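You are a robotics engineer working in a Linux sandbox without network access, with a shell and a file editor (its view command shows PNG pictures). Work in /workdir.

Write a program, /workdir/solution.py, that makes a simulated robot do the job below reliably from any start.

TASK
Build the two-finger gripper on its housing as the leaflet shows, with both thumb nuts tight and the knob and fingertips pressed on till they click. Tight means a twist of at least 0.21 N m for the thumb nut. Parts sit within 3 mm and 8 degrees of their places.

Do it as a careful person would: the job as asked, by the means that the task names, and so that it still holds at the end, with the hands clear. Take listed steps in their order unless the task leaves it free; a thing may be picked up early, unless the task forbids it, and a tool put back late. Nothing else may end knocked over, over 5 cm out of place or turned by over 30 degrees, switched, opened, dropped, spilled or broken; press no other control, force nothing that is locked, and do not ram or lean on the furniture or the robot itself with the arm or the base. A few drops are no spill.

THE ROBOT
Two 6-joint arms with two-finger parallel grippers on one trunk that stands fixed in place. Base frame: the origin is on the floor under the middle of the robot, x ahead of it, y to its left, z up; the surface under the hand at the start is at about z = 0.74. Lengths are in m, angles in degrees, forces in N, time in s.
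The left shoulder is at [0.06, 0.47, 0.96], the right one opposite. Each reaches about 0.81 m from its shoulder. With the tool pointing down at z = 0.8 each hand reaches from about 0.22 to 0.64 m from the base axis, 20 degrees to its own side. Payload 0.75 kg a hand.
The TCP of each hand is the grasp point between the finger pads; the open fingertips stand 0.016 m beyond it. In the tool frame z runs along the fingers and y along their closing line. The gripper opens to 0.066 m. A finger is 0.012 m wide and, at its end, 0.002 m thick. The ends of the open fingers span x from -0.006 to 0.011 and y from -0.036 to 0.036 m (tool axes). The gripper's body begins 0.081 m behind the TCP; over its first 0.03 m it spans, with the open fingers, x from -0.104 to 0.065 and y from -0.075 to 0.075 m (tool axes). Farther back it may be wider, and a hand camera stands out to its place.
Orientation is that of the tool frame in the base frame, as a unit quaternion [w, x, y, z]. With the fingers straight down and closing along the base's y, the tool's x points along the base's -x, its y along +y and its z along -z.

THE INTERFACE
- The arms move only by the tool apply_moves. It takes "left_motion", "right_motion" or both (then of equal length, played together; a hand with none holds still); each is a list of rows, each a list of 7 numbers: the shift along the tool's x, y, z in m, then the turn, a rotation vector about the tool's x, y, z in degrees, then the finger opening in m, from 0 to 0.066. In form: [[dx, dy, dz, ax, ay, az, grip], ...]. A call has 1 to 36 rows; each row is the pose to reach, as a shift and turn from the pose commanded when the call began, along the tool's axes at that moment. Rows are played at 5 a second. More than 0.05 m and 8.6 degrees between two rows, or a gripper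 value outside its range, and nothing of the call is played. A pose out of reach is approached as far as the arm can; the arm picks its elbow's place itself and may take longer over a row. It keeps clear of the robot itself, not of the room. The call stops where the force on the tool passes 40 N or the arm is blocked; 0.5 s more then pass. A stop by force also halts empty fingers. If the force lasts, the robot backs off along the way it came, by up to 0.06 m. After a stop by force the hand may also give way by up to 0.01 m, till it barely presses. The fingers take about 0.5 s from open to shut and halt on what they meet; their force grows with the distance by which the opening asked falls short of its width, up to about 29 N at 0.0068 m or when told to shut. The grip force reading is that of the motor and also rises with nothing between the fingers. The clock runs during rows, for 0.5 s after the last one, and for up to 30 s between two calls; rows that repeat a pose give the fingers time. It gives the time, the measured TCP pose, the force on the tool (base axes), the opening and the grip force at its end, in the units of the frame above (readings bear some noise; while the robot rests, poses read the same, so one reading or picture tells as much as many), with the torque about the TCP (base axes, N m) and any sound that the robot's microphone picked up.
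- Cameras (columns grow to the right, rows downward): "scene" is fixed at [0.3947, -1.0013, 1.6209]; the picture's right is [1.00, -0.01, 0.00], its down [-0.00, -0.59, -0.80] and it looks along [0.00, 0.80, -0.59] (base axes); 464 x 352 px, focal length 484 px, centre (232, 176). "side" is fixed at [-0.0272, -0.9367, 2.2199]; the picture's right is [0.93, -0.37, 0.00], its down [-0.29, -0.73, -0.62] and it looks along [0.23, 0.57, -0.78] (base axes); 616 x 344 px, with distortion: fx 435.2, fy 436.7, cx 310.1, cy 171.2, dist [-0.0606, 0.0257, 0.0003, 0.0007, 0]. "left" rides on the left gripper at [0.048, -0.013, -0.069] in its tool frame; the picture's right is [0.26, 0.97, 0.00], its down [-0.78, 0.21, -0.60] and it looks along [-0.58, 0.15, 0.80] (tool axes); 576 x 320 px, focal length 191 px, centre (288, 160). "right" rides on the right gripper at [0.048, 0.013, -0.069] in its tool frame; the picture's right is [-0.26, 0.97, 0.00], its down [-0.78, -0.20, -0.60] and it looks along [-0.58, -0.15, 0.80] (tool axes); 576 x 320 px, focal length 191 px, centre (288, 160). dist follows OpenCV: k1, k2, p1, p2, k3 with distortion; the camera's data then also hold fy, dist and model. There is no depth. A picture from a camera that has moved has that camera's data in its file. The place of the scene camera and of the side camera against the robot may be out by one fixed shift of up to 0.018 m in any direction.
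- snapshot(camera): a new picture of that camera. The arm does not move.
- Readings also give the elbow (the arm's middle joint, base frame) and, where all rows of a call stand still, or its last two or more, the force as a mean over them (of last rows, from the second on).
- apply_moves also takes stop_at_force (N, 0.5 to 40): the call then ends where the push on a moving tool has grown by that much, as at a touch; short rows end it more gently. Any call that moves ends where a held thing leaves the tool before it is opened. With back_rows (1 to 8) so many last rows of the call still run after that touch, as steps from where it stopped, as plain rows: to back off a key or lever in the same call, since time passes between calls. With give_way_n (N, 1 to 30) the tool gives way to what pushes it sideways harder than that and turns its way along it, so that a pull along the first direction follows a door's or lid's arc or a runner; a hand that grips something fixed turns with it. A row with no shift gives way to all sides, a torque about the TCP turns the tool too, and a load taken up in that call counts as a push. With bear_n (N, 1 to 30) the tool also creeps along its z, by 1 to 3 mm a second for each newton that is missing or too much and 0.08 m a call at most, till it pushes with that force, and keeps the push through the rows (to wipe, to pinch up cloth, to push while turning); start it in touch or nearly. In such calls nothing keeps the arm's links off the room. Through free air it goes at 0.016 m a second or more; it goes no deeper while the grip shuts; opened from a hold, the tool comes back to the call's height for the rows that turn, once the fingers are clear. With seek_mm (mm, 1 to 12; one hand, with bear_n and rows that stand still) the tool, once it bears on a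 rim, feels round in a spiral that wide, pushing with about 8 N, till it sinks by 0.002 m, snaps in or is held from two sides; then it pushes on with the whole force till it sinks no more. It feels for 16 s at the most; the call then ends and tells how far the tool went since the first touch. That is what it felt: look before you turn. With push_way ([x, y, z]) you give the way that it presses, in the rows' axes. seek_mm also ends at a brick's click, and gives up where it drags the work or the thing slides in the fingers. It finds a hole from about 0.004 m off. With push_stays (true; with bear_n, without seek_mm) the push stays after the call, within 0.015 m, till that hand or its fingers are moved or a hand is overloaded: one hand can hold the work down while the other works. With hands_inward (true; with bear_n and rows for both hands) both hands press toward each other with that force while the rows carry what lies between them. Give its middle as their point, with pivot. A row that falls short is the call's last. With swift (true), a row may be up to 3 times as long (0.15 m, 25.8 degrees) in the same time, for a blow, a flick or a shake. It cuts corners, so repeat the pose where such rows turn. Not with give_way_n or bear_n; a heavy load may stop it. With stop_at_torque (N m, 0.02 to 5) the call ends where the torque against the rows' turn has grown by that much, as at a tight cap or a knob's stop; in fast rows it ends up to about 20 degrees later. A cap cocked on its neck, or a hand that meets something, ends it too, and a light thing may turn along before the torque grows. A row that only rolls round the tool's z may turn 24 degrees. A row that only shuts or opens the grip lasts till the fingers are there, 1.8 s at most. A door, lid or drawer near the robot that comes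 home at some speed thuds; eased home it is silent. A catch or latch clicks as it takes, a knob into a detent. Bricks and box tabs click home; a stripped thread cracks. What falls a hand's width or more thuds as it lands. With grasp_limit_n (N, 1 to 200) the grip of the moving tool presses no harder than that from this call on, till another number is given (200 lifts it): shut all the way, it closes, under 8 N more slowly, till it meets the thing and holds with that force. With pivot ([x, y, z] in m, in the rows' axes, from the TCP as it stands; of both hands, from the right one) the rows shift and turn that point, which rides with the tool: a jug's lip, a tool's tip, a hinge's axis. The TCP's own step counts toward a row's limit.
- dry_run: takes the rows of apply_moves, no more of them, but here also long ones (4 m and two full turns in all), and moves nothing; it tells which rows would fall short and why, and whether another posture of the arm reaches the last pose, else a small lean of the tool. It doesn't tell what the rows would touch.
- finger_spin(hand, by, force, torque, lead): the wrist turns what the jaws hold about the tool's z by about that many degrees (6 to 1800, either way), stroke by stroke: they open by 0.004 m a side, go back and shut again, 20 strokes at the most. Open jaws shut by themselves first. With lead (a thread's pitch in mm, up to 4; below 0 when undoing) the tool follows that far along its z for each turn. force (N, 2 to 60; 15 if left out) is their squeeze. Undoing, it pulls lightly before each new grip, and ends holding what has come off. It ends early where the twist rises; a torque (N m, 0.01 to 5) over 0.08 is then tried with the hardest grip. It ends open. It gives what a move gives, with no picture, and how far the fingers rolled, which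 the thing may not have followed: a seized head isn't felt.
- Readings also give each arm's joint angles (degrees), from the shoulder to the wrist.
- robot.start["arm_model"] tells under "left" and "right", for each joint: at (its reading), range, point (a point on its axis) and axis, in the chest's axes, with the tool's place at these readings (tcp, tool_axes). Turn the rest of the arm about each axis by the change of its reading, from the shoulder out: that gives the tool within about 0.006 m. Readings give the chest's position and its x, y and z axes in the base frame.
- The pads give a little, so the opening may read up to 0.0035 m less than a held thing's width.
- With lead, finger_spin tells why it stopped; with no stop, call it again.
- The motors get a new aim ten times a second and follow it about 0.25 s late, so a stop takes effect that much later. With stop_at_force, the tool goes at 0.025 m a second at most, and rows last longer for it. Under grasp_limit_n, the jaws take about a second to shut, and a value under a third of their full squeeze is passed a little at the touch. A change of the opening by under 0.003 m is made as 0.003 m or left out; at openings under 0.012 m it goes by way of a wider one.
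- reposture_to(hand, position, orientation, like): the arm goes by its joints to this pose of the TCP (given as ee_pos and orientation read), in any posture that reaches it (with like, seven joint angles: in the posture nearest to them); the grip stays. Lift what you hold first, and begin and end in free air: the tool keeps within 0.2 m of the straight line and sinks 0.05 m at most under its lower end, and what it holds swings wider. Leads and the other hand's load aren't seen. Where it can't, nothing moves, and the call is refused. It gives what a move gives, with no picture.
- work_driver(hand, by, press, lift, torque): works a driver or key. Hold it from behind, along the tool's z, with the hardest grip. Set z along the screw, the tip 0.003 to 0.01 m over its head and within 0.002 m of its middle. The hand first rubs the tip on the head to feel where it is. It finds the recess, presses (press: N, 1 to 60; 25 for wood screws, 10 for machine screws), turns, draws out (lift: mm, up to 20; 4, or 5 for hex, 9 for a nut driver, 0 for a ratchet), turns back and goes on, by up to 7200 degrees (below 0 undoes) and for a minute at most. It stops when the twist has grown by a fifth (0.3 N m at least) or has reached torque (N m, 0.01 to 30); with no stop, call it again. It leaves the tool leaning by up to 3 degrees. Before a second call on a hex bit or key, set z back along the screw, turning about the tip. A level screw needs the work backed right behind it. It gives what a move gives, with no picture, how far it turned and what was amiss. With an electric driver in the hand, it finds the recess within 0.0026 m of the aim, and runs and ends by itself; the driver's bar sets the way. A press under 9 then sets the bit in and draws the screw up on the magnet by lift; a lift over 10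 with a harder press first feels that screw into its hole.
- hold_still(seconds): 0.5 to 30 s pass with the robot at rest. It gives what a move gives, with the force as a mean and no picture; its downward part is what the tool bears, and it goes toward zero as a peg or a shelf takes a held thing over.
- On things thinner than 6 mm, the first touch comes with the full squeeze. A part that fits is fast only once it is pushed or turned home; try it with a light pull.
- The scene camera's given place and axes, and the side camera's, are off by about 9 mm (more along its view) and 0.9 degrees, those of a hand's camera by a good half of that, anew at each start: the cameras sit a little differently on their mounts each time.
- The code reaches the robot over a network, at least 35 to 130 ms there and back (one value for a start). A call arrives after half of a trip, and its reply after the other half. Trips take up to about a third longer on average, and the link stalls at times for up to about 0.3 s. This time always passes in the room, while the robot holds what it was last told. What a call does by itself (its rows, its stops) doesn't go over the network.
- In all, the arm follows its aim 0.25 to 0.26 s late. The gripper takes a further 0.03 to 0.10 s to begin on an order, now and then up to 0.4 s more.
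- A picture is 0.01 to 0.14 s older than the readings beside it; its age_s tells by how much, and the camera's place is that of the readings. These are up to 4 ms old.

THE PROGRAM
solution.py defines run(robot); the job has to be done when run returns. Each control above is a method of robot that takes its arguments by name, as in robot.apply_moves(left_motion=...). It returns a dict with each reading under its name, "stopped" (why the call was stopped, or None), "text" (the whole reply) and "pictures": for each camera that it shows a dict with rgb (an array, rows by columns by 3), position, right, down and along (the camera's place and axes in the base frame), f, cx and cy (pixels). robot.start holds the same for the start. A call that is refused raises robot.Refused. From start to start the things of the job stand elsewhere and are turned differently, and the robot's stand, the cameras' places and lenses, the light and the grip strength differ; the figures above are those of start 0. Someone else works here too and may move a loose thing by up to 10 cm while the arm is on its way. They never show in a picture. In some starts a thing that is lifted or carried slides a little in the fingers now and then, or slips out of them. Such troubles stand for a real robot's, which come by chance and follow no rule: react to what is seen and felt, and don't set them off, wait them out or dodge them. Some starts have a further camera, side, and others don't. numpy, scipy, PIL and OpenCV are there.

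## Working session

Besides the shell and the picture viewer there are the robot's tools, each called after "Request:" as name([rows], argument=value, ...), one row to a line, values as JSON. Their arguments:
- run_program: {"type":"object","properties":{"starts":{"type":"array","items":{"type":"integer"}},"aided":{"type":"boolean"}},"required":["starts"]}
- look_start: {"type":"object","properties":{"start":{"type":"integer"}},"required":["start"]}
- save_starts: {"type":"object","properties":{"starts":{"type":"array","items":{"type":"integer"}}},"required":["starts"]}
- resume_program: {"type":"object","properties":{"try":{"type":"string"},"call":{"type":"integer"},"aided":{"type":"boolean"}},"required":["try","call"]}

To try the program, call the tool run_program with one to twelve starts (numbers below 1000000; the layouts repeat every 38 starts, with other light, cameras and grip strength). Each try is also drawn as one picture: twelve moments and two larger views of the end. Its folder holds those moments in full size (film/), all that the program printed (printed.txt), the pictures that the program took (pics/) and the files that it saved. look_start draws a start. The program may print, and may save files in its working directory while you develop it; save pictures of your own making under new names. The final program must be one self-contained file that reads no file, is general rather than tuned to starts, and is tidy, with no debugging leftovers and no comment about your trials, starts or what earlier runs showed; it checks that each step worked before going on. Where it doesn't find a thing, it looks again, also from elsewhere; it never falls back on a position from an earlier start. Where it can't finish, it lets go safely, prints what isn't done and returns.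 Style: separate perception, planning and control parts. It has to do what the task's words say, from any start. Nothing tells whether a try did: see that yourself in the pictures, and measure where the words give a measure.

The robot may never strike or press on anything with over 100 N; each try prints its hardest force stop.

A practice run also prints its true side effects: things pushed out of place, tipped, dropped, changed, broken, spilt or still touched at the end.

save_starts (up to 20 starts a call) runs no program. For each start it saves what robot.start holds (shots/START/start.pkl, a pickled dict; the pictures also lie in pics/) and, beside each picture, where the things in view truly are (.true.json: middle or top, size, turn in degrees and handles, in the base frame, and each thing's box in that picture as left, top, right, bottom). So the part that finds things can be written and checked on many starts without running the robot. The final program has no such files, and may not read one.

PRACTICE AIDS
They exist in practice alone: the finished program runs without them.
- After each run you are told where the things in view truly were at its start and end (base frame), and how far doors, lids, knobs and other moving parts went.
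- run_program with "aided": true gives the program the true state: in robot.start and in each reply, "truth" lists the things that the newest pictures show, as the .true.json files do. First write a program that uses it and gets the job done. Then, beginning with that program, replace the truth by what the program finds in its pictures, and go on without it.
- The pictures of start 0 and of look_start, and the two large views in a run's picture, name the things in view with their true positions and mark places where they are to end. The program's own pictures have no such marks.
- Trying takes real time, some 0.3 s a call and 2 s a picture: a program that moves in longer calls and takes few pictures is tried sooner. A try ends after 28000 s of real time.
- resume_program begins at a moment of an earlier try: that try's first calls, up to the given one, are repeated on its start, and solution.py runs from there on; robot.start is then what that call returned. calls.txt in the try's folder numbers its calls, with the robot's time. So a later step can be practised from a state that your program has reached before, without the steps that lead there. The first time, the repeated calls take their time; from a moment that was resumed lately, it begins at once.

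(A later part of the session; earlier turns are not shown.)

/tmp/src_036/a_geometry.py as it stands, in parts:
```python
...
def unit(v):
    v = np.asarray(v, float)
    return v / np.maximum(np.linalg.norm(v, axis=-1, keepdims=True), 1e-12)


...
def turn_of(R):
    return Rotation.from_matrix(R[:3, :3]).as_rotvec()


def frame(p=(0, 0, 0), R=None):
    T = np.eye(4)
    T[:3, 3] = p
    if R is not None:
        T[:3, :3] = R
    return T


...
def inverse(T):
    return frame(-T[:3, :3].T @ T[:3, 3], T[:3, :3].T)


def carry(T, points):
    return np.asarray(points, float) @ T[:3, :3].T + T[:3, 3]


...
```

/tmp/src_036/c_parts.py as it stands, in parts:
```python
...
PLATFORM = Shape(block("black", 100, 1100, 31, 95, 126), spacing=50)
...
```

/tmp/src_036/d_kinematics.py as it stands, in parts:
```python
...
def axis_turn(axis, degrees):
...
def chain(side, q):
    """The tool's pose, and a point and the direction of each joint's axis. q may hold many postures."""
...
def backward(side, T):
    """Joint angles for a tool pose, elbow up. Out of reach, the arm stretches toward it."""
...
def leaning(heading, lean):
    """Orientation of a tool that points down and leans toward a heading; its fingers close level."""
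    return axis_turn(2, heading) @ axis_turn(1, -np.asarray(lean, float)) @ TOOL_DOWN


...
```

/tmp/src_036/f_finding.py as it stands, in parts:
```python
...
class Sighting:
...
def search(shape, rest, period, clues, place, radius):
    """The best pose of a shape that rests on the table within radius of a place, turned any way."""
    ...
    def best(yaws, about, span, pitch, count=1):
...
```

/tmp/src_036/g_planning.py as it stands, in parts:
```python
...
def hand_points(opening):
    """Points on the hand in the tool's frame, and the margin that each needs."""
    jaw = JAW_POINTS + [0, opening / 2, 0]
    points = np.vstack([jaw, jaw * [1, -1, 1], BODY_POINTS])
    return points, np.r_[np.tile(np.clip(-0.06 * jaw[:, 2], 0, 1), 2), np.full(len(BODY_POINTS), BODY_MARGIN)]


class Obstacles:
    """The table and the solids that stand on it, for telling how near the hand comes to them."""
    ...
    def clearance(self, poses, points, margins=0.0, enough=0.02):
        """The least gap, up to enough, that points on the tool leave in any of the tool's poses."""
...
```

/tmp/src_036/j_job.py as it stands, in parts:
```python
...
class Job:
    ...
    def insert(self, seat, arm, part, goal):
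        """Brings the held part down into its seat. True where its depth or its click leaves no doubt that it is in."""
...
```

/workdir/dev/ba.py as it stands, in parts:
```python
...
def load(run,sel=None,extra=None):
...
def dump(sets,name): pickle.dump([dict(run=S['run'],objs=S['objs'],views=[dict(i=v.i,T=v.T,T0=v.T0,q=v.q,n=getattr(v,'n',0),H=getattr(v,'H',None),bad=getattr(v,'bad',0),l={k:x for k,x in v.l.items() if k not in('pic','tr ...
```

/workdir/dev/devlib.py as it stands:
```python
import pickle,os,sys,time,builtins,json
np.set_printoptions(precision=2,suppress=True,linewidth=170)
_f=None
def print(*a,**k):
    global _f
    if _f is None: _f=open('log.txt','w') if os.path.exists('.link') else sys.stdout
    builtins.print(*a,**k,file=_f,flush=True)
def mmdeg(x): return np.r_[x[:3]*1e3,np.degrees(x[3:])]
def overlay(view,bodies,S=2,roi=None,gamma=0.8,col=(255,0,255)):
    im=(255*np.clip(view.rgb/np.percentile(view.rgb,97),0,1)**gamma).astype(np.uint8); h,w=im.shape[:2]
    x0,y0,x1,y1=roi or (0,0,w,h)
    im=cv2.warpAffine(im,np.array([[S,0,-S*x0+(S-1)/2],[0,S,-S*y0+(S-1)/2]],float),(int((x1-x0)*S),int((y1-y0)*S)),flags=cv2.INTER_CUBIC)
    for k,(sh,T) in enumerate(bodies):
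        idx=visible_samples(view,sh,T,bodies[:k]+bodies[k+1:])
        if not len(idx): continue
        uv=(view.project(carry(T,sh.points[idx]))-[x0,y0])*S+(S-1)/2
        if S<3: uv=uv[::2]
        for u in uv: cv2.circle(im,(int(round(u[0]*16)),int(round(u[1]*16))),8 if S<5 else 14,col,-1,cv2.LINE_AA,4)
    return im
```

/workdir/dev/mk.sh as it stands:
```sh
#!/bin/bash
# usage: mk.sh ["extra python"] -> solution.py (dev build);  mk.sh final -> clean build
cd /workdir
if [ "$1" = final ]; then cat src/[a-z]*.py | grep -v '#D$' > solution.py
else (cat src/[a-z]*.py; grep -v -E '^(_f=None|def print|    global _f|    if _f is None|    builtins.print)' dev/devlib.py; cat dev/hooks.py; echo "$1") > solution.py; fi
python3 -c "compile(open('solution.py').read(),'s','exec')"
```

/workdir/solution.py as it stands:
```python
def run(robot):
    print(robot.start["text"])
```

View /workdir/runs/038_start35/film.png

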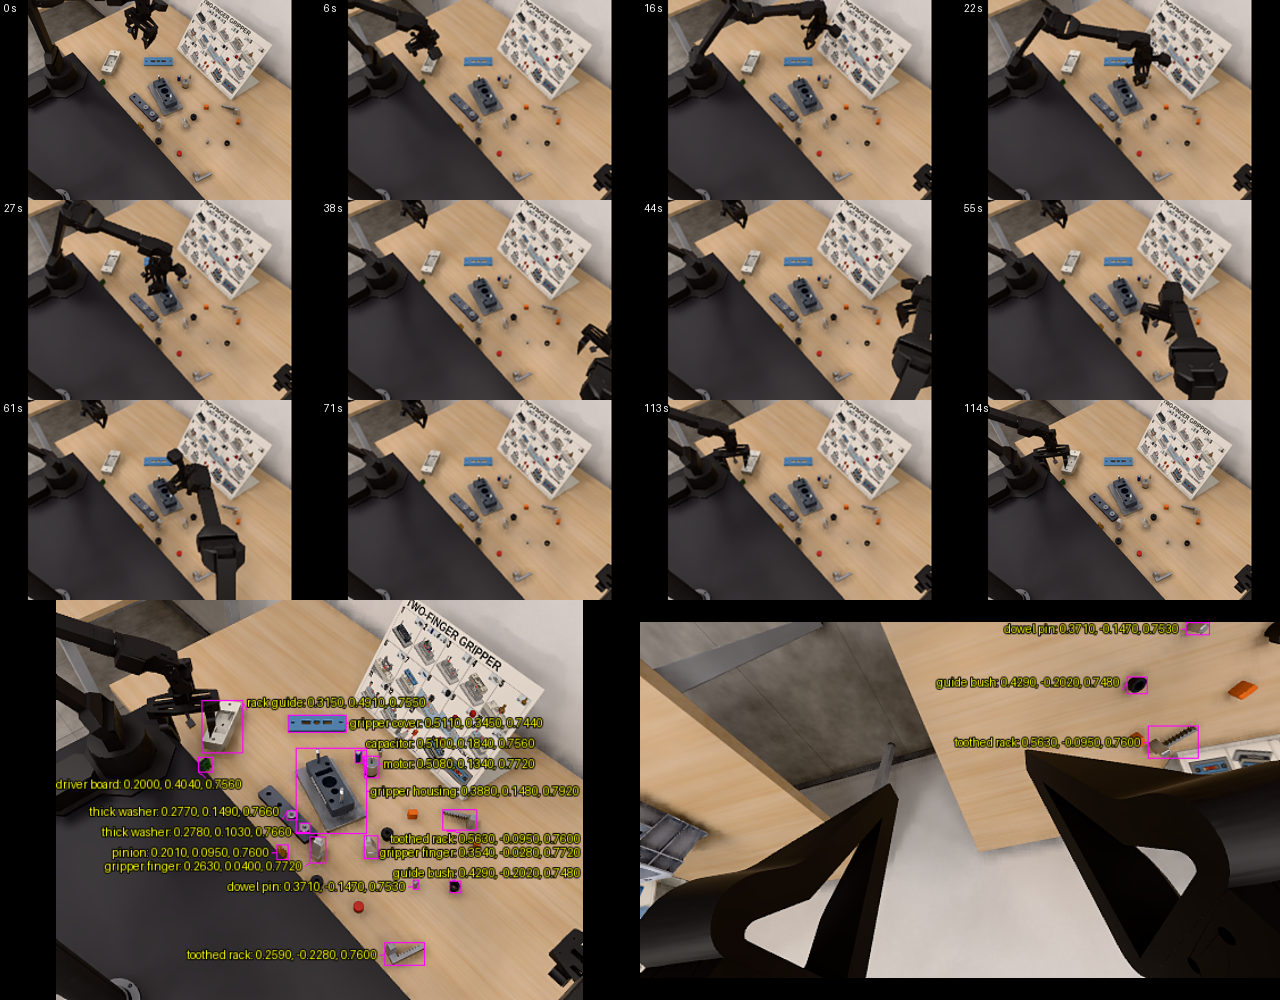

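```bash
cd /workdir; grep -h "robot's body" runs/*/log.txt | cut -c1-250 | head -5; (cat src/a_geometry.py src/d_kinematics.py; cat <<'E'
import pickle
def run(robot):
    side='left'; s=robot.start
    w,x,y,z=s[side+'_orientation']; T0=frame(np.array(s[side+'_ee_pos']),Rotation.from_quat([x,y,z,w]).as_matrix())
    out=[]
    for waist in (-30,10):
      for zz in (0.76,0.80,0.87,0.93):
        for lean in (0,-15,15,30):
          for head in range(-150,151,30) if waist==-30 else (-90,0,90):
            R=axis_turn(2,waist)@leaning(0,lean)@axis_turn(2,head)
            rs=np.r_[0.30,np.arange(0.26,0.085,-0.005)][:36]
            Ts=[frame([0.06+r*np.cos(np.radians(waist)),0.47+r*np.sin(np.radians(waist)),zz],R) for r in rs]
            rows=[[*(inverse(T0)@T)[:3,3].tolist(),*np.degrees(turn_of(inverse(T0)@T)).tolist(),0.04] for T in Ts]
            try: r=robot.dry_run(left_motion=rows)['text']
            except robot.Refused as e: r='REF '+str(e)
            out.append((waist,zz,lean,head,np.array(Ts),r))
            if len(out)<4: print(r)
    pickle.dump(out,open('probe.pkl','wb'))
E
) > solution.py; python3 -c "import solution"
```

```text
t 53.1 dt 1.3 left [0.2171 0.282  0.84  ] rv [-9.5 -2.6 44.6] F [1.2, -0.4, 3.4] M [0.18, 0.1, -0.07] g 0.0659 0.1 q [49.7, -8.0, 0.0, 147.5, 1.1, 30.9, 93.4] None ["left hand out of reach, approached as far as the arm can: row 3 (row 3: the arm woul
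t 55.9 dt 1.5 left [0.2111 0.2648 0.8092] rv [ -5.9  -5.4 -20.9] F [-1.3, 4.4, 2.5] M [0.17, 0.13, 0.08] g 0.0659 0.1 q [53.2, 0.9, 0.0, 146.2, 1.5, 25.0, 30.8] None ["left hand out of reach, approached as far as the arm can: row 10 (row 10: the arm 
t 56.9 dt 0.9 left [0.2113 0.2645 0.8092] rv [ -5.9  -5.4 -20.9] F [-2.2, 3.8, 2.5] M [0.12, 0.1, 0.05] g 0.0659 0.0 q [53.2, 1.0, 0.0, 146.1, 1.5, 25.0, 30.8] None ["left hand out of reach, approached as far as the arm can: row 1 (row 1: the arm wou
t 116.2 dt 1.4 left [0.2116 0.1106 0.8153] rv [ -7.1  -4.3 -26.2] F [-2.5, 5.7, 1.8] M [-0.02, -0.01, -0.03] g 0.0659 0.0 q [66.7, 18.3, 0.0, 117.0, 1.3, 36.7, 39.5] None ["left hand out of reach, approached as far as the arm can: row 9 (row 9: the a
t 117.2 dt 0.8 left [0.2116 0.1104 0.8153] rv [ -7.1  -4.3 -26.2] F [-0.8, 4.0, 0.6] M [0.0, -0.06, 0.0] g 0.0659 0.1 q [66.8, 18.3, 0.0, 116.9, 1.3, 36.7, 39.5] None ["left hand out of reach, approached as far as the arm can: row 1 (row 1: the arm w
```

Request:
resume_program(try="036_start35", call=1, aided=true)

```text
start 35: the program ran to its end; ended at 30 s after 224 calls; force stops 0; side effects: none; picture: runs/039_start35/film.png
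truly, at the start (base frame, m): gripper housing middle [0.388, 0.148, 0.792], turned -105.0 degrees; motor middle [0.508, 0.134, 0.772], turned 0.0 degrees; driver board middle [0.2, 0.404, 0.756], turned -78.0 degrees; capacitor middle [0.51, 0.184, 0.756], turned -57.0 degrees; rack guide middle [0.315, 0.491, 0.755], turned -143.0 degrees; gripper cover middle [0.511, 0.345, 0.744], turned 140.0 degrees; pinion middle [0.201, 0.095, 0.76], turned -71.0 degrees; guide bush middle [0.429, -0.202, 0.748], turned 28.0 degrees; dowel pin middle [0.56, 0.156, 0.753], turned -114.0 degrees; toothed rack middle [0.259, -0.228, 0.76], turned 166.0 degrees; thick washer middle [0.277, 0.149, 0.766], turned -89.0 degrees; gripper finger middle [0.263, 0.04, 0.772], turned -164.0 degrees; dowel pin middle [0.371, -0.147, 0.753], turned -96.0 degrees; toothed rack middle [0.563, -0.095, 0.76], turned -57.0 degrees; thick washer middle [0.278, 0.103, 0.766], turned -89.0 degrees; gripper finger middle [0.354, -0.028, 0.772], turned -35.0 degrees
truly, at the end (base frame, m): gripper housing middle [0.388, 0.148, 0.792], turned -105.0 degrees; motor middle [0.508, 0.134, 0.772], turned 0.0 degrees; driver board middle [0.2, 0.404, 0.756], turned -78.0 degrees; capacitor middle [0.51, 0.184, 0.756], turned -57.0 degrees; rack guide middle [0.315, 0.491, 0.755], turned -143.0 degrees; gripper cover middle [0.511, 0.345, 0.744], turned 140.0 degrees; pinion middle [0.201, 0.095, 0.76], turned -71.0 degrees; guide bush middle [0.429, -0.202, 0.748], turned 28.0 degrees; dowel pin middle [0.56, 0.156, 0.753], turned -114.0 degrees; toothed rack middle [0.259, -0.228, 0.76], turned 166.0 degrees; thick washer middle [0.277, 0.149, 0.766], turned -89.0 degrees; gripper finger middle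 [0.263, 0.04, 0.772], turned -164.0 degrees; dowel pin middle [0.371, -0.147, 0.753], turned -96.0 degrees; toothed rack middle [0.563, -0.095, 0.76], turned -57.0 degrees; thick washer middle [0.278, 0.103, 0.766], turned -89.0 degrees; gripper finger middle [0.354, -0.028, 0.772], turned -35.0 degrees
left hand would fall short: row 14, 15, 16, 17, 18, 19, 20, 21, 22, 23, 24, 25, 26, 27, 28, 29, 30, 31, 32, 33, 34, 35, 36 (row 14: the arm would meet the robot's body; short by 0.007 m and 0.0 degrees; no clear posture reaches the last pose from here)
left hand would fall short: row 11, 12, 13, 14, 15, 16, 17, 18, 19, 20, 21, 22, 23, 24, 25, 26, 27, 28, 29, 30, 31, 32, 33, 34, 35, 36 (row 11: the arm would meet the robot's body; short by 0.003 m and 0.0 degrees; no clear posture reaches the last pose from here)
left hand would fall short: row 12, 13, 14, 15, 16, 17, 18, 19, 20, 21, 22, 23, 24, 25, 26, 27, 28, 29, 30, 31, 32, 33, 34, 35, 36 (row 12: the arm would meet the robot's body; short by 0.003 m and 0.0 degrees; no clear posture reaches the last pose from here)
```

```bash
cd /workdir; dev/mk.sh; cat > dev/t_self.py <<'E'
import sys,re,pickle; sys.path.insert(0,'/workdir')
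from solution import *
out=pickle.load(open('runs/039_start35/probe.pkl','rb'))
P=np.vstack([hand_points(0.04)[0]])
for waist,zz,lean,head,Ts,r in out:
    m=re.search(r'row (\d+): ([^;]*); short by ([\d.]+) m and ([\d.]+)',r)
    if not m: print(waist,zz,lean,head,'none',r[:60]); continue
    k=int(m[1])-1; T=Ts[k].copy(); 
    d=unit(np.r_[T[:2,3]-SHOULDERS['left'][:2],0]); T[:3,3]+=d*min(float(m[3]),0.005)
    X=carry(T,P); rr=np.linalg.norm(X[:,:2]-SHOULDERS['left'][:2],axis=1)
    def least(z0,z1):
        s=(X[:,2]>z0)&(X[:,2]<=z1); return '%3.0f'%(rr[s].min()*1e3) if s.any() else '  -'
    if 'body' in m[2] and waist==-30 and head in(-150,-90,-30,0,60,90,150): print(waist,zz,'%3d %4d'%(lean,head),'r %.3f'%np.linalg.norm(T[:2,3]-SHOULDERS['left'][:2]),m[2][-12:],m[3],'|',*[least(z,z+0.03) for z in np.arange(0.8,1.1,0.03)],'q',backward('left',T)[1:3].round())
E
python3 dev/t_self.py
```

```text
-30 0.76   0 -150 r 0.205 robot's body 0.007 | 157 107 107 107 155 155 155   -   -   -   - q [ 10. 152.]
-30 0.76   0  -90 r 0.213 robot's body 0.003 | 153 137 137 173 173 173 173   -   -   -   - q [ 11. 150.]
-30 0.76   0  -30 r 0.198 robot's body 0.003 | 127 127 127 148 148 148 148   -   -   -   - q [  9. 153.]
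-30 0.76   0    0 r 0.195 robot's body 0.006 | 129 129 129 159 159 159 159   -   -   -   - q [  9. 154.]
-30 0.76   0   60 r 0.215 robot's body 0.007 | 150 138 138 163 163 163 163   -   -   -   - q [ 11. 150.]
-30 0.76   0   90 r 0.215 robot's body 0.006 | 155 139 139 175 175 175 175   -   -   -   - q [ 11. 150.]
-30 0.76 -15 -150 r 0.190 robot's body 0.006 | 159 125 115 126 181 192 199   -   -   -   - q [ 15. 144.]
-30 0.76 -15  -90 r 0.190 robot's body 0.008 | 147 137 140 184 194 202 209   -   -   -   - q [ 15. 144.]
-30 0.76 -15  -30 r 0.150 robot's body 0.007 | 120  98 104 134 141 152 159   -   -   -   - q [ 12. 152.]
-30 0.76 -15    0 r 0.180 robot's body 0.006 | 159 132 139 178 188 195 203   -   -   -   - q [ 14. 146.]
-30 0.76 -15   60 r 0.185 robot's body 0.007 | 141 131 134 167 174 185 192   -   -   -   - q [ 15. 145.]
-30 0.76 -15   90 r 0.190 robot's body 0.006 | 147 137 140 184 194 202 209   -   -   -   - q [ 15. 144.]
-30 0.76  15 -150 r 0.239 robot's body 0.004 | 120 113 109 147 137 130 156   -   -   -   - q [ 11. 155.]
-30 0.76  15  -90 r 0.238 robot's body 0.003 | 141 136 163 156 149 139 151   -   -   -   - q [ 11. 155.]
-30 0.76  15  -30 r 0.225 robot's body 0.007 | 134 128 140 133 123 116 142   -   -   -   - q [ 10. 158.]
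-30 0.76  15    0 r 0.225 robot's body 0.005 | 139 133 154 147 140 129 141   -   -   -   - q [ 10. 158.]
-30 0.76  15   60 r 0.240 robot's body 0.005 | 143 137 153 146 136 129 157   -   -   -   - q [ 11. 155.]
-30 0.76  15   90 r 0.240 robot's body 0.006 | 143 138 165 158 151 141 153   -   -   -   - q [ 11. 155.]
-30 0.76  15  150 r 0.265 robot's body 0.019 | 145 138 134 173 163 156 182   -   -   -   - q [ 13. 150.]
-30 0.76  30  -30 r 0.240 robot's body 0.007 | 124 127 114  93  80 103 152   -   -   -   - q [ 16. 164.]
-30 0.76  30  150 r 0.305 robot's body 0.027 | 152 161 178 158 144 168 217   -   -   -   - q [ 18. 151.]
-30 0.8   0 -150 r 0.199 robot's body 0.004 | 166 152 101 101 101 149 149 149   -   -   - q [ -1. 152.]
-30 0.8   0  -90 r 0.199 robot's body 0.004 | 158 139 123 123 159 159 159 159   -   -   - q [ -1. 152.]
-30 0.8   0  -30 r 0.155 robot's body 0.005 | 122 110  84  84 105 105 105 105   -   -   - q [ -8. 161.]
-30 0.8   0    0 r 0.180 robot's body 0.008 | 164 154 114 114 144 144 144 144   -   -   - q [ -4. 156.]
-30 0.8   0   60 r 0.195 robot's body 0.007 | 151 130 118 118 143 143 143 143   -   -   - q [ -2. 153.]
-30 0.8   0   90 r 0.200 robot's body 0.005 | 159 140 124 124 160 160 160 160   -   -   - q [ -1. 152.]
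-30 0.8 -15 -150 r 0.185 robot's body 0.006 | 162 156 154 111 118 125 183 190 197   -   - q [  5. 145.]
-30 0.8 -15  -90 r 0.185 robot's body 0.005 | 154 146 142 132 141 186 193 200   -   -   - q [  5. 145.]
-30 0.8 -15  -30 r 0.145 robot's body 0.007 | 121 115  93  99 105 136 143 150 157   -   - q [  0. 153.]
-30 0.8 -15    0 r 0.173 robot's body 0.003 | 163 163 125 132 138 178 185 196   -   -   - q [  4. 147.]
-30 0.8 -15   60 r 0.185 robot's body 0.005 | 152 141 137 131 140 174 181 188 195   -   - q [  5. 145.]
-30 0.8 -15   90 r 0.185 robot's body 0.005 | 154 146 142 132 141 186 193 200   -   -   - q [  5. 145.]
-30 0.8  15 -150 r 0.225 robot's body 0.006 | 175 110 103  96 133 126 119 116 214   -   - q [ -3. 157.]
-30 0.8  15  -90 r 0.215 robot's body 0.007 | 155 121 113 126 137 126 119 116   -   -   - q [ -5. 159.]
-30 0.8  15  -30 r 0.174 robot's body 0.004 | 124  87  77  89  83  76  69  66 163   -   - q [-12. 167.]
-30 0.8  15    0 r 0.195 robot's body 0.008 | 172 112 103 116 121 110 103  99   -   -   - q [ -8. 163.]
-30 0.8  15   60 r 0.210 robot's body 0.007 | 143 116 107 118 117 110 102  99 200   -   - q [ -6. 160.]
-30 0.8  15   90 r 0.215 robot's body 0.007 | 155 121 113 126 137 126 119 116   -   -   - q [ -5. 159.]
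-30 0.8  15  150 r 0.230 robot's body 0.006 | 180 115 108 101 138 131 124 121 219   -   - q [ -3. 157.]
-30 0.8  30  -30 r 0.195 robot's body 0.005 |  97  79  87  69  56  37  39  92   -   -   - q [ -6. 173.]
-30 0.8  30  150 r 0.265 robot's body 0.01 | 133 120 113 138 125 105 109 161   -   -   - q [  2. 160.]
-30 0.87   0 -150 r 0.135 robot's body 0.005 |   - 122 109  95  45  45  45  85  85  85  85 q [-32. 158.]
-30 0.87   0  -90 r 0.155 robot's body 0.006 |   - 131 119 104  79  79  79 115 115 115 115 q [-27. 155.]
-30 0.87   0  -30 r 0.135 robot's body 0.005 |   - 116 107  93  64  64  85  85  85  85  85 q [-32. 158.]
-30 0.87   0    0 r 0.119 robot's body 0.004 |   - 111 106  97  53  53  83  83  83  83  83 q [-36. 160.]
-30 0.87   0   60 r 0.155 robot's body 0.007 |   - 130 116  98  79  79  79 103 103 103 103 q [-27. 155.]
-30 0.87   0   90 r 0.155 robot's body 0.007 |   - 131 119 104  79  79  79 115 115 115 115 q [-27. 155.]
-30 0.87 -15 -150 r 0.133 robot's body 0.003 |   - 119 113 107 104  63  66  72 128 135 145 q [-19. 150.]
-30 0.87 -15  -90 r 0.150 robot's body 0.007 |   - 127 121 111 107  97 103 147 154 165 172 q [-15. 147.]
-30 0.87 -15  -30 r 0.135 robot's body 0.007 |   - 114 112 108  83  86  92 123 130 137 147 q [-18. 150.]
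-30 0.87 -15    0 r 0.120 robot's body 0.007 |   - 109 110 111  72  75  82 121 128 139 146 q [-21. 153.]
-30 0.87 -15   60 r 0.150 robot's body 0.008 |   - 127 119 110 102  97 102 136 143 150 160 q [-15. 147.]
-30 0.87 -15   90 r 0.153 robot's body 0.003 |   - 130 124 114 110 100 106 150 157 168 175 q [-14. 147.]
-30 0.87  15 -150 r 0.175 robot's body 0.007 |   - 163 136  64  57  52  75  81  74  67 129 q [-34. 161.]
-30 0.87  15  -90 r 0.168 robot's body 0.003 |   - 143 121  96  68  66  90  83  76  69 120 q [-36. 162.]
-30 0.87  15  -30 r 0.143 robot's body 0.003 |   - 125 105  59  50  47  56  50  43  37  98 q [-44. 165.]
-30 0.87  15    0 r 0.145 robot's body 0.008 |   - 139 126  65  56  53  71  64  56  49  96 q [-43. 165.]
-30 0.87  15   60 r 0.174 robot's body 0.004 |   - 147 117  94  75  72  84  77  70  63 126 q [-34. 161.]
-30 0.87  15   90 r 0.170 robot's body 0.005 |   - 145 123  98  70  68  92  85  78  71 122 q [-35. 161.]
-30 0.87  15  150 r 0.175 robot's body 0.006 |   - 163 136  64  57  52  75  81  74  67 129 q [-34. 161.]
-30 0.87  30 -150 r 0.210 robot's body 0.006 |   - 194  87  74  62  84  77  57  51  87   - q [-33. 165.]
-30 0.87  30  -90 r 0.200 robot's body 0.008 |   - 171 120  84  78  96  75  62  48  82   - q [-36. 167.]
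-30 0.87  30  -30 r 0.164 robot's body 0.004 |   - 144  72  54  48  46  34  16   9  42   - q [-50. 171.]
-30 0.87  30    0 r 0.185 robot's body 0.006 |   - 181 158  85  73  84  64  50  36  67   - q [-41. 169.]
-30 0.87  30   60 r 0.195 robot's body 0.006 |   - 161 111  79  74  74  60  40  34  73   - q [-38. 167.]
-30 0.87  30   90 r 0.200 robot's body 0.008 |   - 171 120  84  78  96  75  62  48  82   - q [-36. 167.]
-30 0.87  30  150 r 0.215 robot's body 0.008 |   - 199  92  79  66  89  82  62  56  92   - q [-31. 164.]
-30 0.93   0 -150 r 0.095 robot's body 0.005 |   -   -   -  83  71  59  24  24  24  47  47 q [-52. 154.]
-30 0.93   0  -90 r 0.119 robot's body 0.004 |   -   -   -  95  83  68  43  43  43  79  79 q [-45. 151.]
-30 0.93   0  -30 r 0.098 robot's body 0.003 |   -   -   -  80  71  60  28  28  50  50  50 q [-51. 154.]
-30 0.93 0 0 none every row is in reach
-30 0.93   0   60 r 0.115 robot's body 0.008 |   -   -   -  90  76  58  41  41  41  63  63 q [-46. 152.]
-30 0.93   0   90 r 0.120 robot's body 0.005 |   -   -   -  96  84  69  44  44  44  80  80 q [-44. 151.]
-30 0.93 -15 -150 none every row is in reach
-30 0.93 -15  -90 r 0.100 robot's body 0.008 |   -   -   -  77  71  61  57  47  53  97 104 q [-35. 148.]
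-30 0.93 -15 -30 none every row is in reach
-30 0.93 -15 0 none every row is in reach
-30 0.93 -15   60 r 0.104 robot's body 0.004 |   -   -   -  81  73  65  56  52  58  90  97 q [-34. 148.]
-30 0.93 -15   90 r 0.100 robot's body 0.007 |   -   -   -  77  71  61  57  47  53  97 104 q [-35. 148.]
-30 0.93  15 -150 r 0.129 robot's body 0.004 |   -   -   - 117  92  33  28  25  31  37  31 q [-57. 157.]
-30 0.93  15  -90 r 0.124 robot's body 0.004 |   -   -   -  99  77  52  24  22  46  39  32 q [-58. 157.]
-30 0.93  15  -30 r 0.103 robot's body 0.003 |   -   -   -  86  67  20  12  10  21  14   8 q [-66. 159.]
-30 0.93 15 0 none every row is in reach
-30 0.93  15   60 r 0.120 robot's body 0.008 |   -   -   -  93  63  40  25  23  32  25  19 q [-60. 157.]
-30 0.93  15   90 r 0.125 robot's body 0.005 |   -   -   - 100  78  53  25  23  47  40  33 q [-58. 157.]
-30 0.93  15  150 r 0.133 robot's body 0.003 |   -   -   - 121  96  34  30  27  35  40  34 q [-56. 156.]
-30 0.93  30 -150 r 0.175 robot's body 0.006 |   -   -   - 159  56  45  37  51  44  26  20 q [-56. 160.]
-30 0.93  30  -90 r 0.135 robot's body 0.007 |   -   -   - 106  55  19  13  31  10   3   6 q [-71. 163.]
-30 0.93  30  -30 r 0.115 robot's body 0.007 |   -   -   -  95  24  10   9   8   5  16  13 q [-79. 164.]
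-30 0.93  30    0 r 0.120 robot's body 0.008 |   -   -   - 117  94  20   8  19   1   8   8 q [-77. 164.]
-30 0.93  30   60 r 0.140 robot's body 0.006 |   -   -   - 106  56  28  24  21   9   3   4 q [-69. 163.]
-30 0.93  30   90 r 0.135 robot's body 0.006 |   -   -   - 106  55  19  13  31  10   3   6 q [-71. 163.]
-30 0.93  30  150 r 0.163 robot's body 0.003 |   -   -   - 147  47  38  30  39  33  15   9 q [-60. 161.]
10 0.93 15 0 none every row is in reach
```

```bash
cd /workdir; sed -n 76,90p src/c_parts.py; grep -n "^def \|^class " src/b_shapes.py; cat > dev/t_self.py <<'E'
import sys,re,pickle; sys.path.insert(0,'/workdir')
from solution import *
out=pickle.load(open('runs/039_start35/probe.pkl','rb'))
P,M=hand_points(0.04)
plat=Obstacles([(PLATFORM, frame(TABLE*UP))])
rows=[]
for waist,zz,lean,head,Ts,r in out:
    m=re.search(r'row (\d+): ([^;]*); short by ([\d.]+) m and ([\d.]+)',r)
    if not m or 'body' not in m[2]: continue
    k=int(m[1])-1; T=Ts[k].copy(); 
    d=unit(np.r_[T[:2,3]-SHOULDERS['left'][:2],0]); T[:3,3]+=d*min(float(m[3]),0.005)
    c=plat.clearance(T,P,M,0.1)
    X=carry(T,P); rr=np.linalg.norm(X[:,:2]-SHOULDERS['left'][:2],axis=1)
    q=backward('left',T); _,pts,_=chain('left',q)
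    a,b=pts[1],pts[2]; t=np.clip((X-a)@(b-a)/((b-a)@(b-a)),0,1); du=np.linalg.norm(X-a-t[:,None]*(b-a),axis=1)
    ds=np.linalg.norm(X-a,axis=1)
    rows.append((waist,zz,lean,head,c*1e3,ds.min()*1e3,du.min()*1e3,q[2],(rr[X[:,2]<0.97].min() if (X[:,2]<0.97).any() else 1)*1e3))
rows=np.array(rows); np.set_printoptions(suppress=True,linewidth=200,precision=2)
print(len(rows)); 
for z in (0.76,0.8,0.87,0.93):
    s=rows[rows[:,1]==z]; print(z,'plat clearance pct',np.percentile(s[:,4],[0,25,50,75,90,100]))
s=rows[rows[:,4]>0]; print(len(s)); print('sphere',np.percentile(s[:,5],[0,25,50,75,90,100])); print('upper',np.percentile(s[:,6],[0,25,50,75,90,100]))
print(s[np.argsort(-s[:,6])][:24])
E
python3 dev/t_self.py
```

```text
PEGS = [about_z(0, (x * MM, 0, 24 * MM)) for x in (22.5, 67.5)]
LEAFLET_WIDTH = 424
LEAFLET = Shape(Solid("white", rect(210, LEAFLET_WIDTH + 10, 0, 101), rect(20, LEAFLET_WIDTH + 10, 272, 156)), spacing=50)
PLATFORM = Shape(block("black", 100, 1100, 31, 95, 126), spacing=50)
# What may stand on the table, for as long as nothing has been seen.
UNSEEN = Shape(block("white", 600, 1300, 0, 108, 480),
               Solid("white", rect(200, 900, 0, 680), rect(50, 900, 270, 755)), spacing=200)


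class Seat:
    """A part's place on the housing, and the height above it at which the part first engages.

    how: "slide" goes in and may be felt into its hole, "set" goes on without that, "drop" is let go just above its place,
    "click" is pressed on and "screw" is screwed on. on is the seat of a sliding part that carries this one.
7:def disc(diameter, z, x=0.0, y=0.0, sides=32):
13:def rect(length, width, z, x=0.0, y=0.0, corner=0.0):
22:class Solid:
60:class Shape:
132:def cylinder(colour, diameter, z0, z1, x=0.0, y=0.0, top=0.0, foot=0.0, holes=(), sides=32):
139:def block(colour, length, width, z0, z1, x=0.0, y=0.0, top=0.0, corner=0.0, holes=()):
146:def bore(diameter, z0, z1, x=0.0, y=0.0):
150:def slot(length, width, z0, z1, x=0.0, y=0.0):
187
0.76 plat clearance pct [-24.66 -16.13  -9.44  -7.82  -3.    -3.  ]
0.8 plat clearance pct [-23.89  -3.44   1.48   4.48   7.     9.92]
0.87 plat clearance pct [13.85 18.72 19.   24.7  28.93 41.67]
0.93 plat clearance pct [69.47 73.5  74.47 79.   79.   79.26]
128
sphere [ 16.23  51.71  67.62  96.1  124.34 149.24]
upper [ 16.23  48.6   67.62  93.11 124.34 149.05]
[[ -30.      0.8   -15.     30.      4.48  149.24  149.05  144.87  132.6 ]
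 [ -30.      0.8   -15.    -90.      5.61  144.21  143.9   144.87  132.04]
 [ -30.      0.8   -15.     90.      5.96  144.21  143.9   144.87  132.04]
 [ -30.      0.8   -15.   -120.      4.75  143.43  143.12  144.87  131.41]
 [ -30.      0.8   -15.     60.      4.33  143.43  143.12  144.87  131.41]
 [ -30.      0.8   -15.      0.      1.2   142.52  142.52  147.3   125.3 ]
 [ -30.      0.8     0.     30.      2.6   137.55  133.84  152.19  128.14]
 [ -30.      0.8     0.     90.      2.6   132.97  132.97  152.    124.  ]
 [ -30.      0.8     0.    -90.      2.6   132.03  132.03  152.19  123.  ]
 [ -30.      0.8   -15.    -60.      1.86  128.96  128.96  147.91  116.56]
 [ -30.      0.8   -15.    120.      1.93  128.96  128.96  147.91  116.56]
 [ -30.      0.8     0.     60.      1.55  127.8   127.8   152.98  118.44]
 [ -30.      0.8     0.   -120.      1.55  127.8   127.8   152.98  118.44]
 [  10.      0.8   -15.    -90.      7.02  122.86  122.86  149.32  110.04]
 [ -30.      0.8   -15.   -150.      4.26  121.39  120.57  144.87  110.66]
 [  10.      0.8   -15.     90.      4.85  119.96  119.96  149.92  107.04]
 [  10.      0.8     0.     90.      8.8   119.1   119.1   154.94  109.  ]
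 [  10.      0.8     0.    -90.      9.22  119.1   119.1   154.94  109.  ]
 [ -30.      0.8     0.    120.      0.71  118.69  118.69  154.94  108.56]
 [ -30.      0.8    15.    150.      7.67  115.39  111.43  156.5   100.76]
 [  10.      0.8     0.      0.      9.92  110.91  110.91  158.8    99.  ]
 [  10.      0.8   -15.      0.      1.48  109.07  109.07  154.28   90.3 ]
 [ -30.      0.8     0.   -150.      1.9   104.21  104.21  152.19  101.17]
 [  10.      0.8    15.    -90.      6.96  120.47  103.49  160.57  106.6 ]]
```

```bash
cd /workdir; sed -n 128,152p src/b_shapes.py; cat > dev/t_self2.py <<'E'
import sys,re,pickle; sys.path.insert(0,'/workdir')
from solution import *
from scipy.optimize import minimize
out=pickle.load(open('runs/039_start35/probe.pkl','rb'))
P,M=hand_points(0.04)
XS=[];Z=[]
for waist,zz,lean,head,Ts,r in out:
    m=re.search(r'row (\d+): ([^;]*); short by ([\d.]+) m and ([\d.]+)',r)
    if not m or 'body' not in m[2]: continue
    k=int(m[1])-1; T=Ts[k].copy(); 
    if k==0: continue
    d=unit(np.r_[T[:2,3]-SHOULDERS['left'][:2],0]); T[:3,3]+=d*min(float(m[3]),0.005)
    if backward('left',T)[2]>165: continue
    XS.append((carry(T,P)-[0,0,TABLE])*1e3); Z.append(zz)
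XS=np.array(XS); Z=np.array(Z); RR=np.hypot(XS[...,0]-60,XS[...,1]-470); Mm=M*1e3
def clear(p):
    xf,zt,r1,z1,r2,z2=p
    c=np.maximum(np.maximum(XS[...,0]-xf,XS[...,2]-zt),31-XS[...,2])
    c=np.minimum(c,np.maximum(np.maximum(RR-r1,XS[...,2]-z1),95-XS[...,2]))
    c=np.minimum(c,np.maximum(np.maximum(RR-r2,XS[...,2]-z2),95-XS[...,2]))
    return (c-Mm).min(1)
def cost(p):
    c=clear(p); return np.mean(np.where(c>0,12*c,-c))
rng=np.random.default_rng(0); best=None
for i in range(12):
    r=minimize(cost,np.array([176,100,100,150,60,260])+rng.normal(0,10,6),method='Nelder-Mead',options=dict(maxfev=400,initial_simplex=None))
    if best is None or r.fun<best.fun: best=r
    print(r.x.round(),round(r.fun,2))
np.set_printoptions(suppress=True,precision=1)
for p in (best.x,[176,95,100,150,70,260],[176,95,102,165,72,250]):
  c=clear(p); print(np.round(p))
  for z in np.unique(Z): print(z,np.percentile(c[Z==z],[0,25,50,75,90,100]))
E
python3 dev/t_self2.py
```

```text
            hidden[near[solid_there]] = True
        return hidden


def cylinder(colour, diameter, z0, z1, x=0.0, y=0.0, top=0.0, foot=0.0, holes=(), sides=32):
    """An upright cylinder whose top and foot may be chamfered."""
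    profile = [(diameter - 2 * foot, z0)] * bool(foot) + [(diameter, z0 + foot), (diameter, z1 - top)]
    profile += [(diameter - 2 * top, z1)] * bool(top)
    return Solid(colour, *[disc(d, z, x, y, sides) for d, z in profile], holes=holes)


def block(colour, length, width, z0, z1, x=0.0, y=0.0, top=0.0, corner=0.0, holes=()):
    """An upright box whose corners may be rounded and whose top may be chamfered."""
    profile = [(0, z0), (0, z1 - top)] + [(top, z1)] * bool(top)
    return Solid(colour, *[rect(length - 2 * c, width - 2 * c, z, x, y, max(corner - c, 0.1) if corner else 0)
                           for c, z in profile], holes=holes)


def bore(diameter, z0, z1, x=0.0, y=0.0):
    return cylinder(None, diameter, z0, z1, x, y, sides=24)


def slot(length, width, z0, z1, x=0.0, y=0.0):
    return block(None, length, width, z0, z1, x, y)
[181.  99. 116. 155.  53. 256.] 13.5
[178. 119.  94. 129.  62. 253.] 16.84
[174. 119.  91.  88.  72. 223.] 13.66
[166. 124. 108. 174.  52. 254.] 12.3
[169. 123.  77. 151.  72. 223.] 13.51
[177. 104. 109. 180.  52. 233.] 11.62
[177. 101. 110. 180.  56. 204.] 10.71
[166. 123. 113. 157.  72. 223.] 12.77
[165. 123. 125. 120.  83. 205.] 10.49
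[166. 123. 103. 180.  38. 233.] 9.79
[167.  92. 123. 148.  66. 234.] 13.14
[166. 123. 118. 130.  72. 223.] 12.46
[166. 123. 103. 180.  38. 233.]
0.76 [-41.6 -13.6  -9.3  -6.1  -4.3   0. ]
0.8 [-26.8 -13.4  -5.4  -1.9  -0.    1.3]
0.87 [-24.6 -12.5  -6.8  -1.8   1.    5.6]
0.93 [-21.2 -10.1  -5.7  -1.8  -0.    0.2]
[176  95 100 150  70 260]
0.76 [-24.7 -16.   -9.3  -7.8  -3.   -3. ]
0.8 [-22.7  -4.7  -0.4   2.1   4.3   6. ]
0.87 [-31.9 -11.7  -4.9   3.   14.5  18.9]
0.93 [-53.  -38.8 -26.8 -17.  -11.3  -3.7]
[176  95 102 165  72 250]
0.76 [-24.7 -16.   -9.3  -7.8  -3.   -3. ]
0.8 [-24.7  -6.7  -1.7   1.7   4.3   6. ]
0.87 [-33.9 -15.   -6.9   1.    8.6  10.2]
0.93 [-48.9 -36.6 -22.4 -13.2 -10.5   2.7]
```

```bash
cd /workdir; cat runs/036_start37/printed.txt | head -5; wc -l runs/036_start37/calls.txt; awk '{print $1,$2,$4}' runs/036_start37/calls.txt | tail -n 75 | tr '\n' ';'; ls runs/036_start37/pics/*.png | tail -40 | xargs -n1 basename | tr '\n' ' '; python3 - <<'E'
import json,glob
s={}
for f in glob.glob('/workdir/shots/37/pics/*.true.json'):
    d=json.load(open(f))
    for t in (d if isinstance(d,list) else d['things']): s[(t['name'],tuple(round(x,3) for x in t.get('middle',t.get('top'))))]=1
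for k in sorted(s): print(k)
E
```

```text
Setback with the dowel pin: the dowel pin is not where it was.
Setback with the dowel pin: the dowel pin can't be reached.
Setback with the dowel pin: the dowel pin can't be reached.
Setback with the dowel pin: the dowel pin can't be reached.
Setback with the dowel pin: the dowel pin can't be reached.
488 runs/036_start37/calls.txt
414 931.7 apply_moves;415 931.7 snapshot;416 932.9 apply_moves;417 934.0 apply_moves;418 934.1 snapshot;419 935.1 apply_moves;420 936.2 apply_moves;421 937.6 apply_moves;422 937.7 snapshot;423 941.0 apply_moves;424 941.0 snapshot;425 942.5 apply_moves;426 943.3 apply_moves;427 944.0 apply_moves;428 944.8 apply_moves;429 945.6 apply_moves;430 946.7 apply_moves;431 948.1 apply_moves;432 948.2 snapshot;433 952.4 apply_moves;434 952.4 snapshot;435 954.5 apply_moves;436 956.7 apply_moves;437 956.7 snapshot;438 958.5 apply_moves;439 958.6 snapshot;440 960.7 apply_moves;441 960.8 snapshot;442 963.0 apply_moves;443 963.0 snapshot;444 989.5 apply_moves;445 989.5 snapshot;446 991.5 apply_moves;447 991.6 snapshot;448 993.7 apply_moves;449 993.8 snapshot;450 1021.3 apply_moves;451 1021.4 snapshot;452 1023.4 apply_moves;453 1023.5 snapshot;454 1025.6 apply_moves;455 1025.7 snapshot;456 1057.0 apply_moves;457 1057.0 snapshot;458 1059.4 apply_moves;459 1059.5 snapshot;460 1061.8 apply_moves;461 1061.9 snapshot;462 1076.0 apply_moves;463 1076.1 snapshot;464 1078.5 apply_moves;465 1078.5 snapshot;466 1080.9 apply_moves;467 1080.9 snapshot;468 1092.6 apply_moves;469 1092.7 snapshot;470 1095.1 apply_moves;471 1095.1 snapshot;472 1097.5 apply_moves;473 1097.5 snapshot;474 1109.9 apply_moves;475 1110.0 snapshot;476 1112.7 apply_moves;477 1112.8 snapshot;478 1115.2 apply_moves;479 1115.2 snapshot;480 1126.5 apply_moves;481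 1130.9 apply_moves;482 1135.4 apply_moves;483 1139.8 apply_moves;484 1144.4 apply_moves;485 1149.2 apply_moves;486 1154.0 apply_moves;487 1158.9 apply_moves;488 1162.1 apply_moves;383_left.png 386_left.png 390_left.png 392_left.png 395_left.png 417_left.png 419_left.png 422_left.png 426_left.png 428_left.png 431_left.png 448_left.png 450_left.png 453_left.png 458_left.png 460_left.png 468_left.png 470_left.png 473_left.png 475_left.png 477_left.png 479_left.png 482_left.png 484_left.png 486_left.png 488_left.png 490_left.png 492_left.png 495_left.png 497_left.png 499_left.png 501_left.png 503_left.png 505_left.png 507_left.png 509_left.png 511_left.png 513_left.png 516_left.png 518_left.png Traceback (most recent call last):
  File "<stdin>", line 5, in <module>
TypeError: 'NoneType' object is not iterable
```

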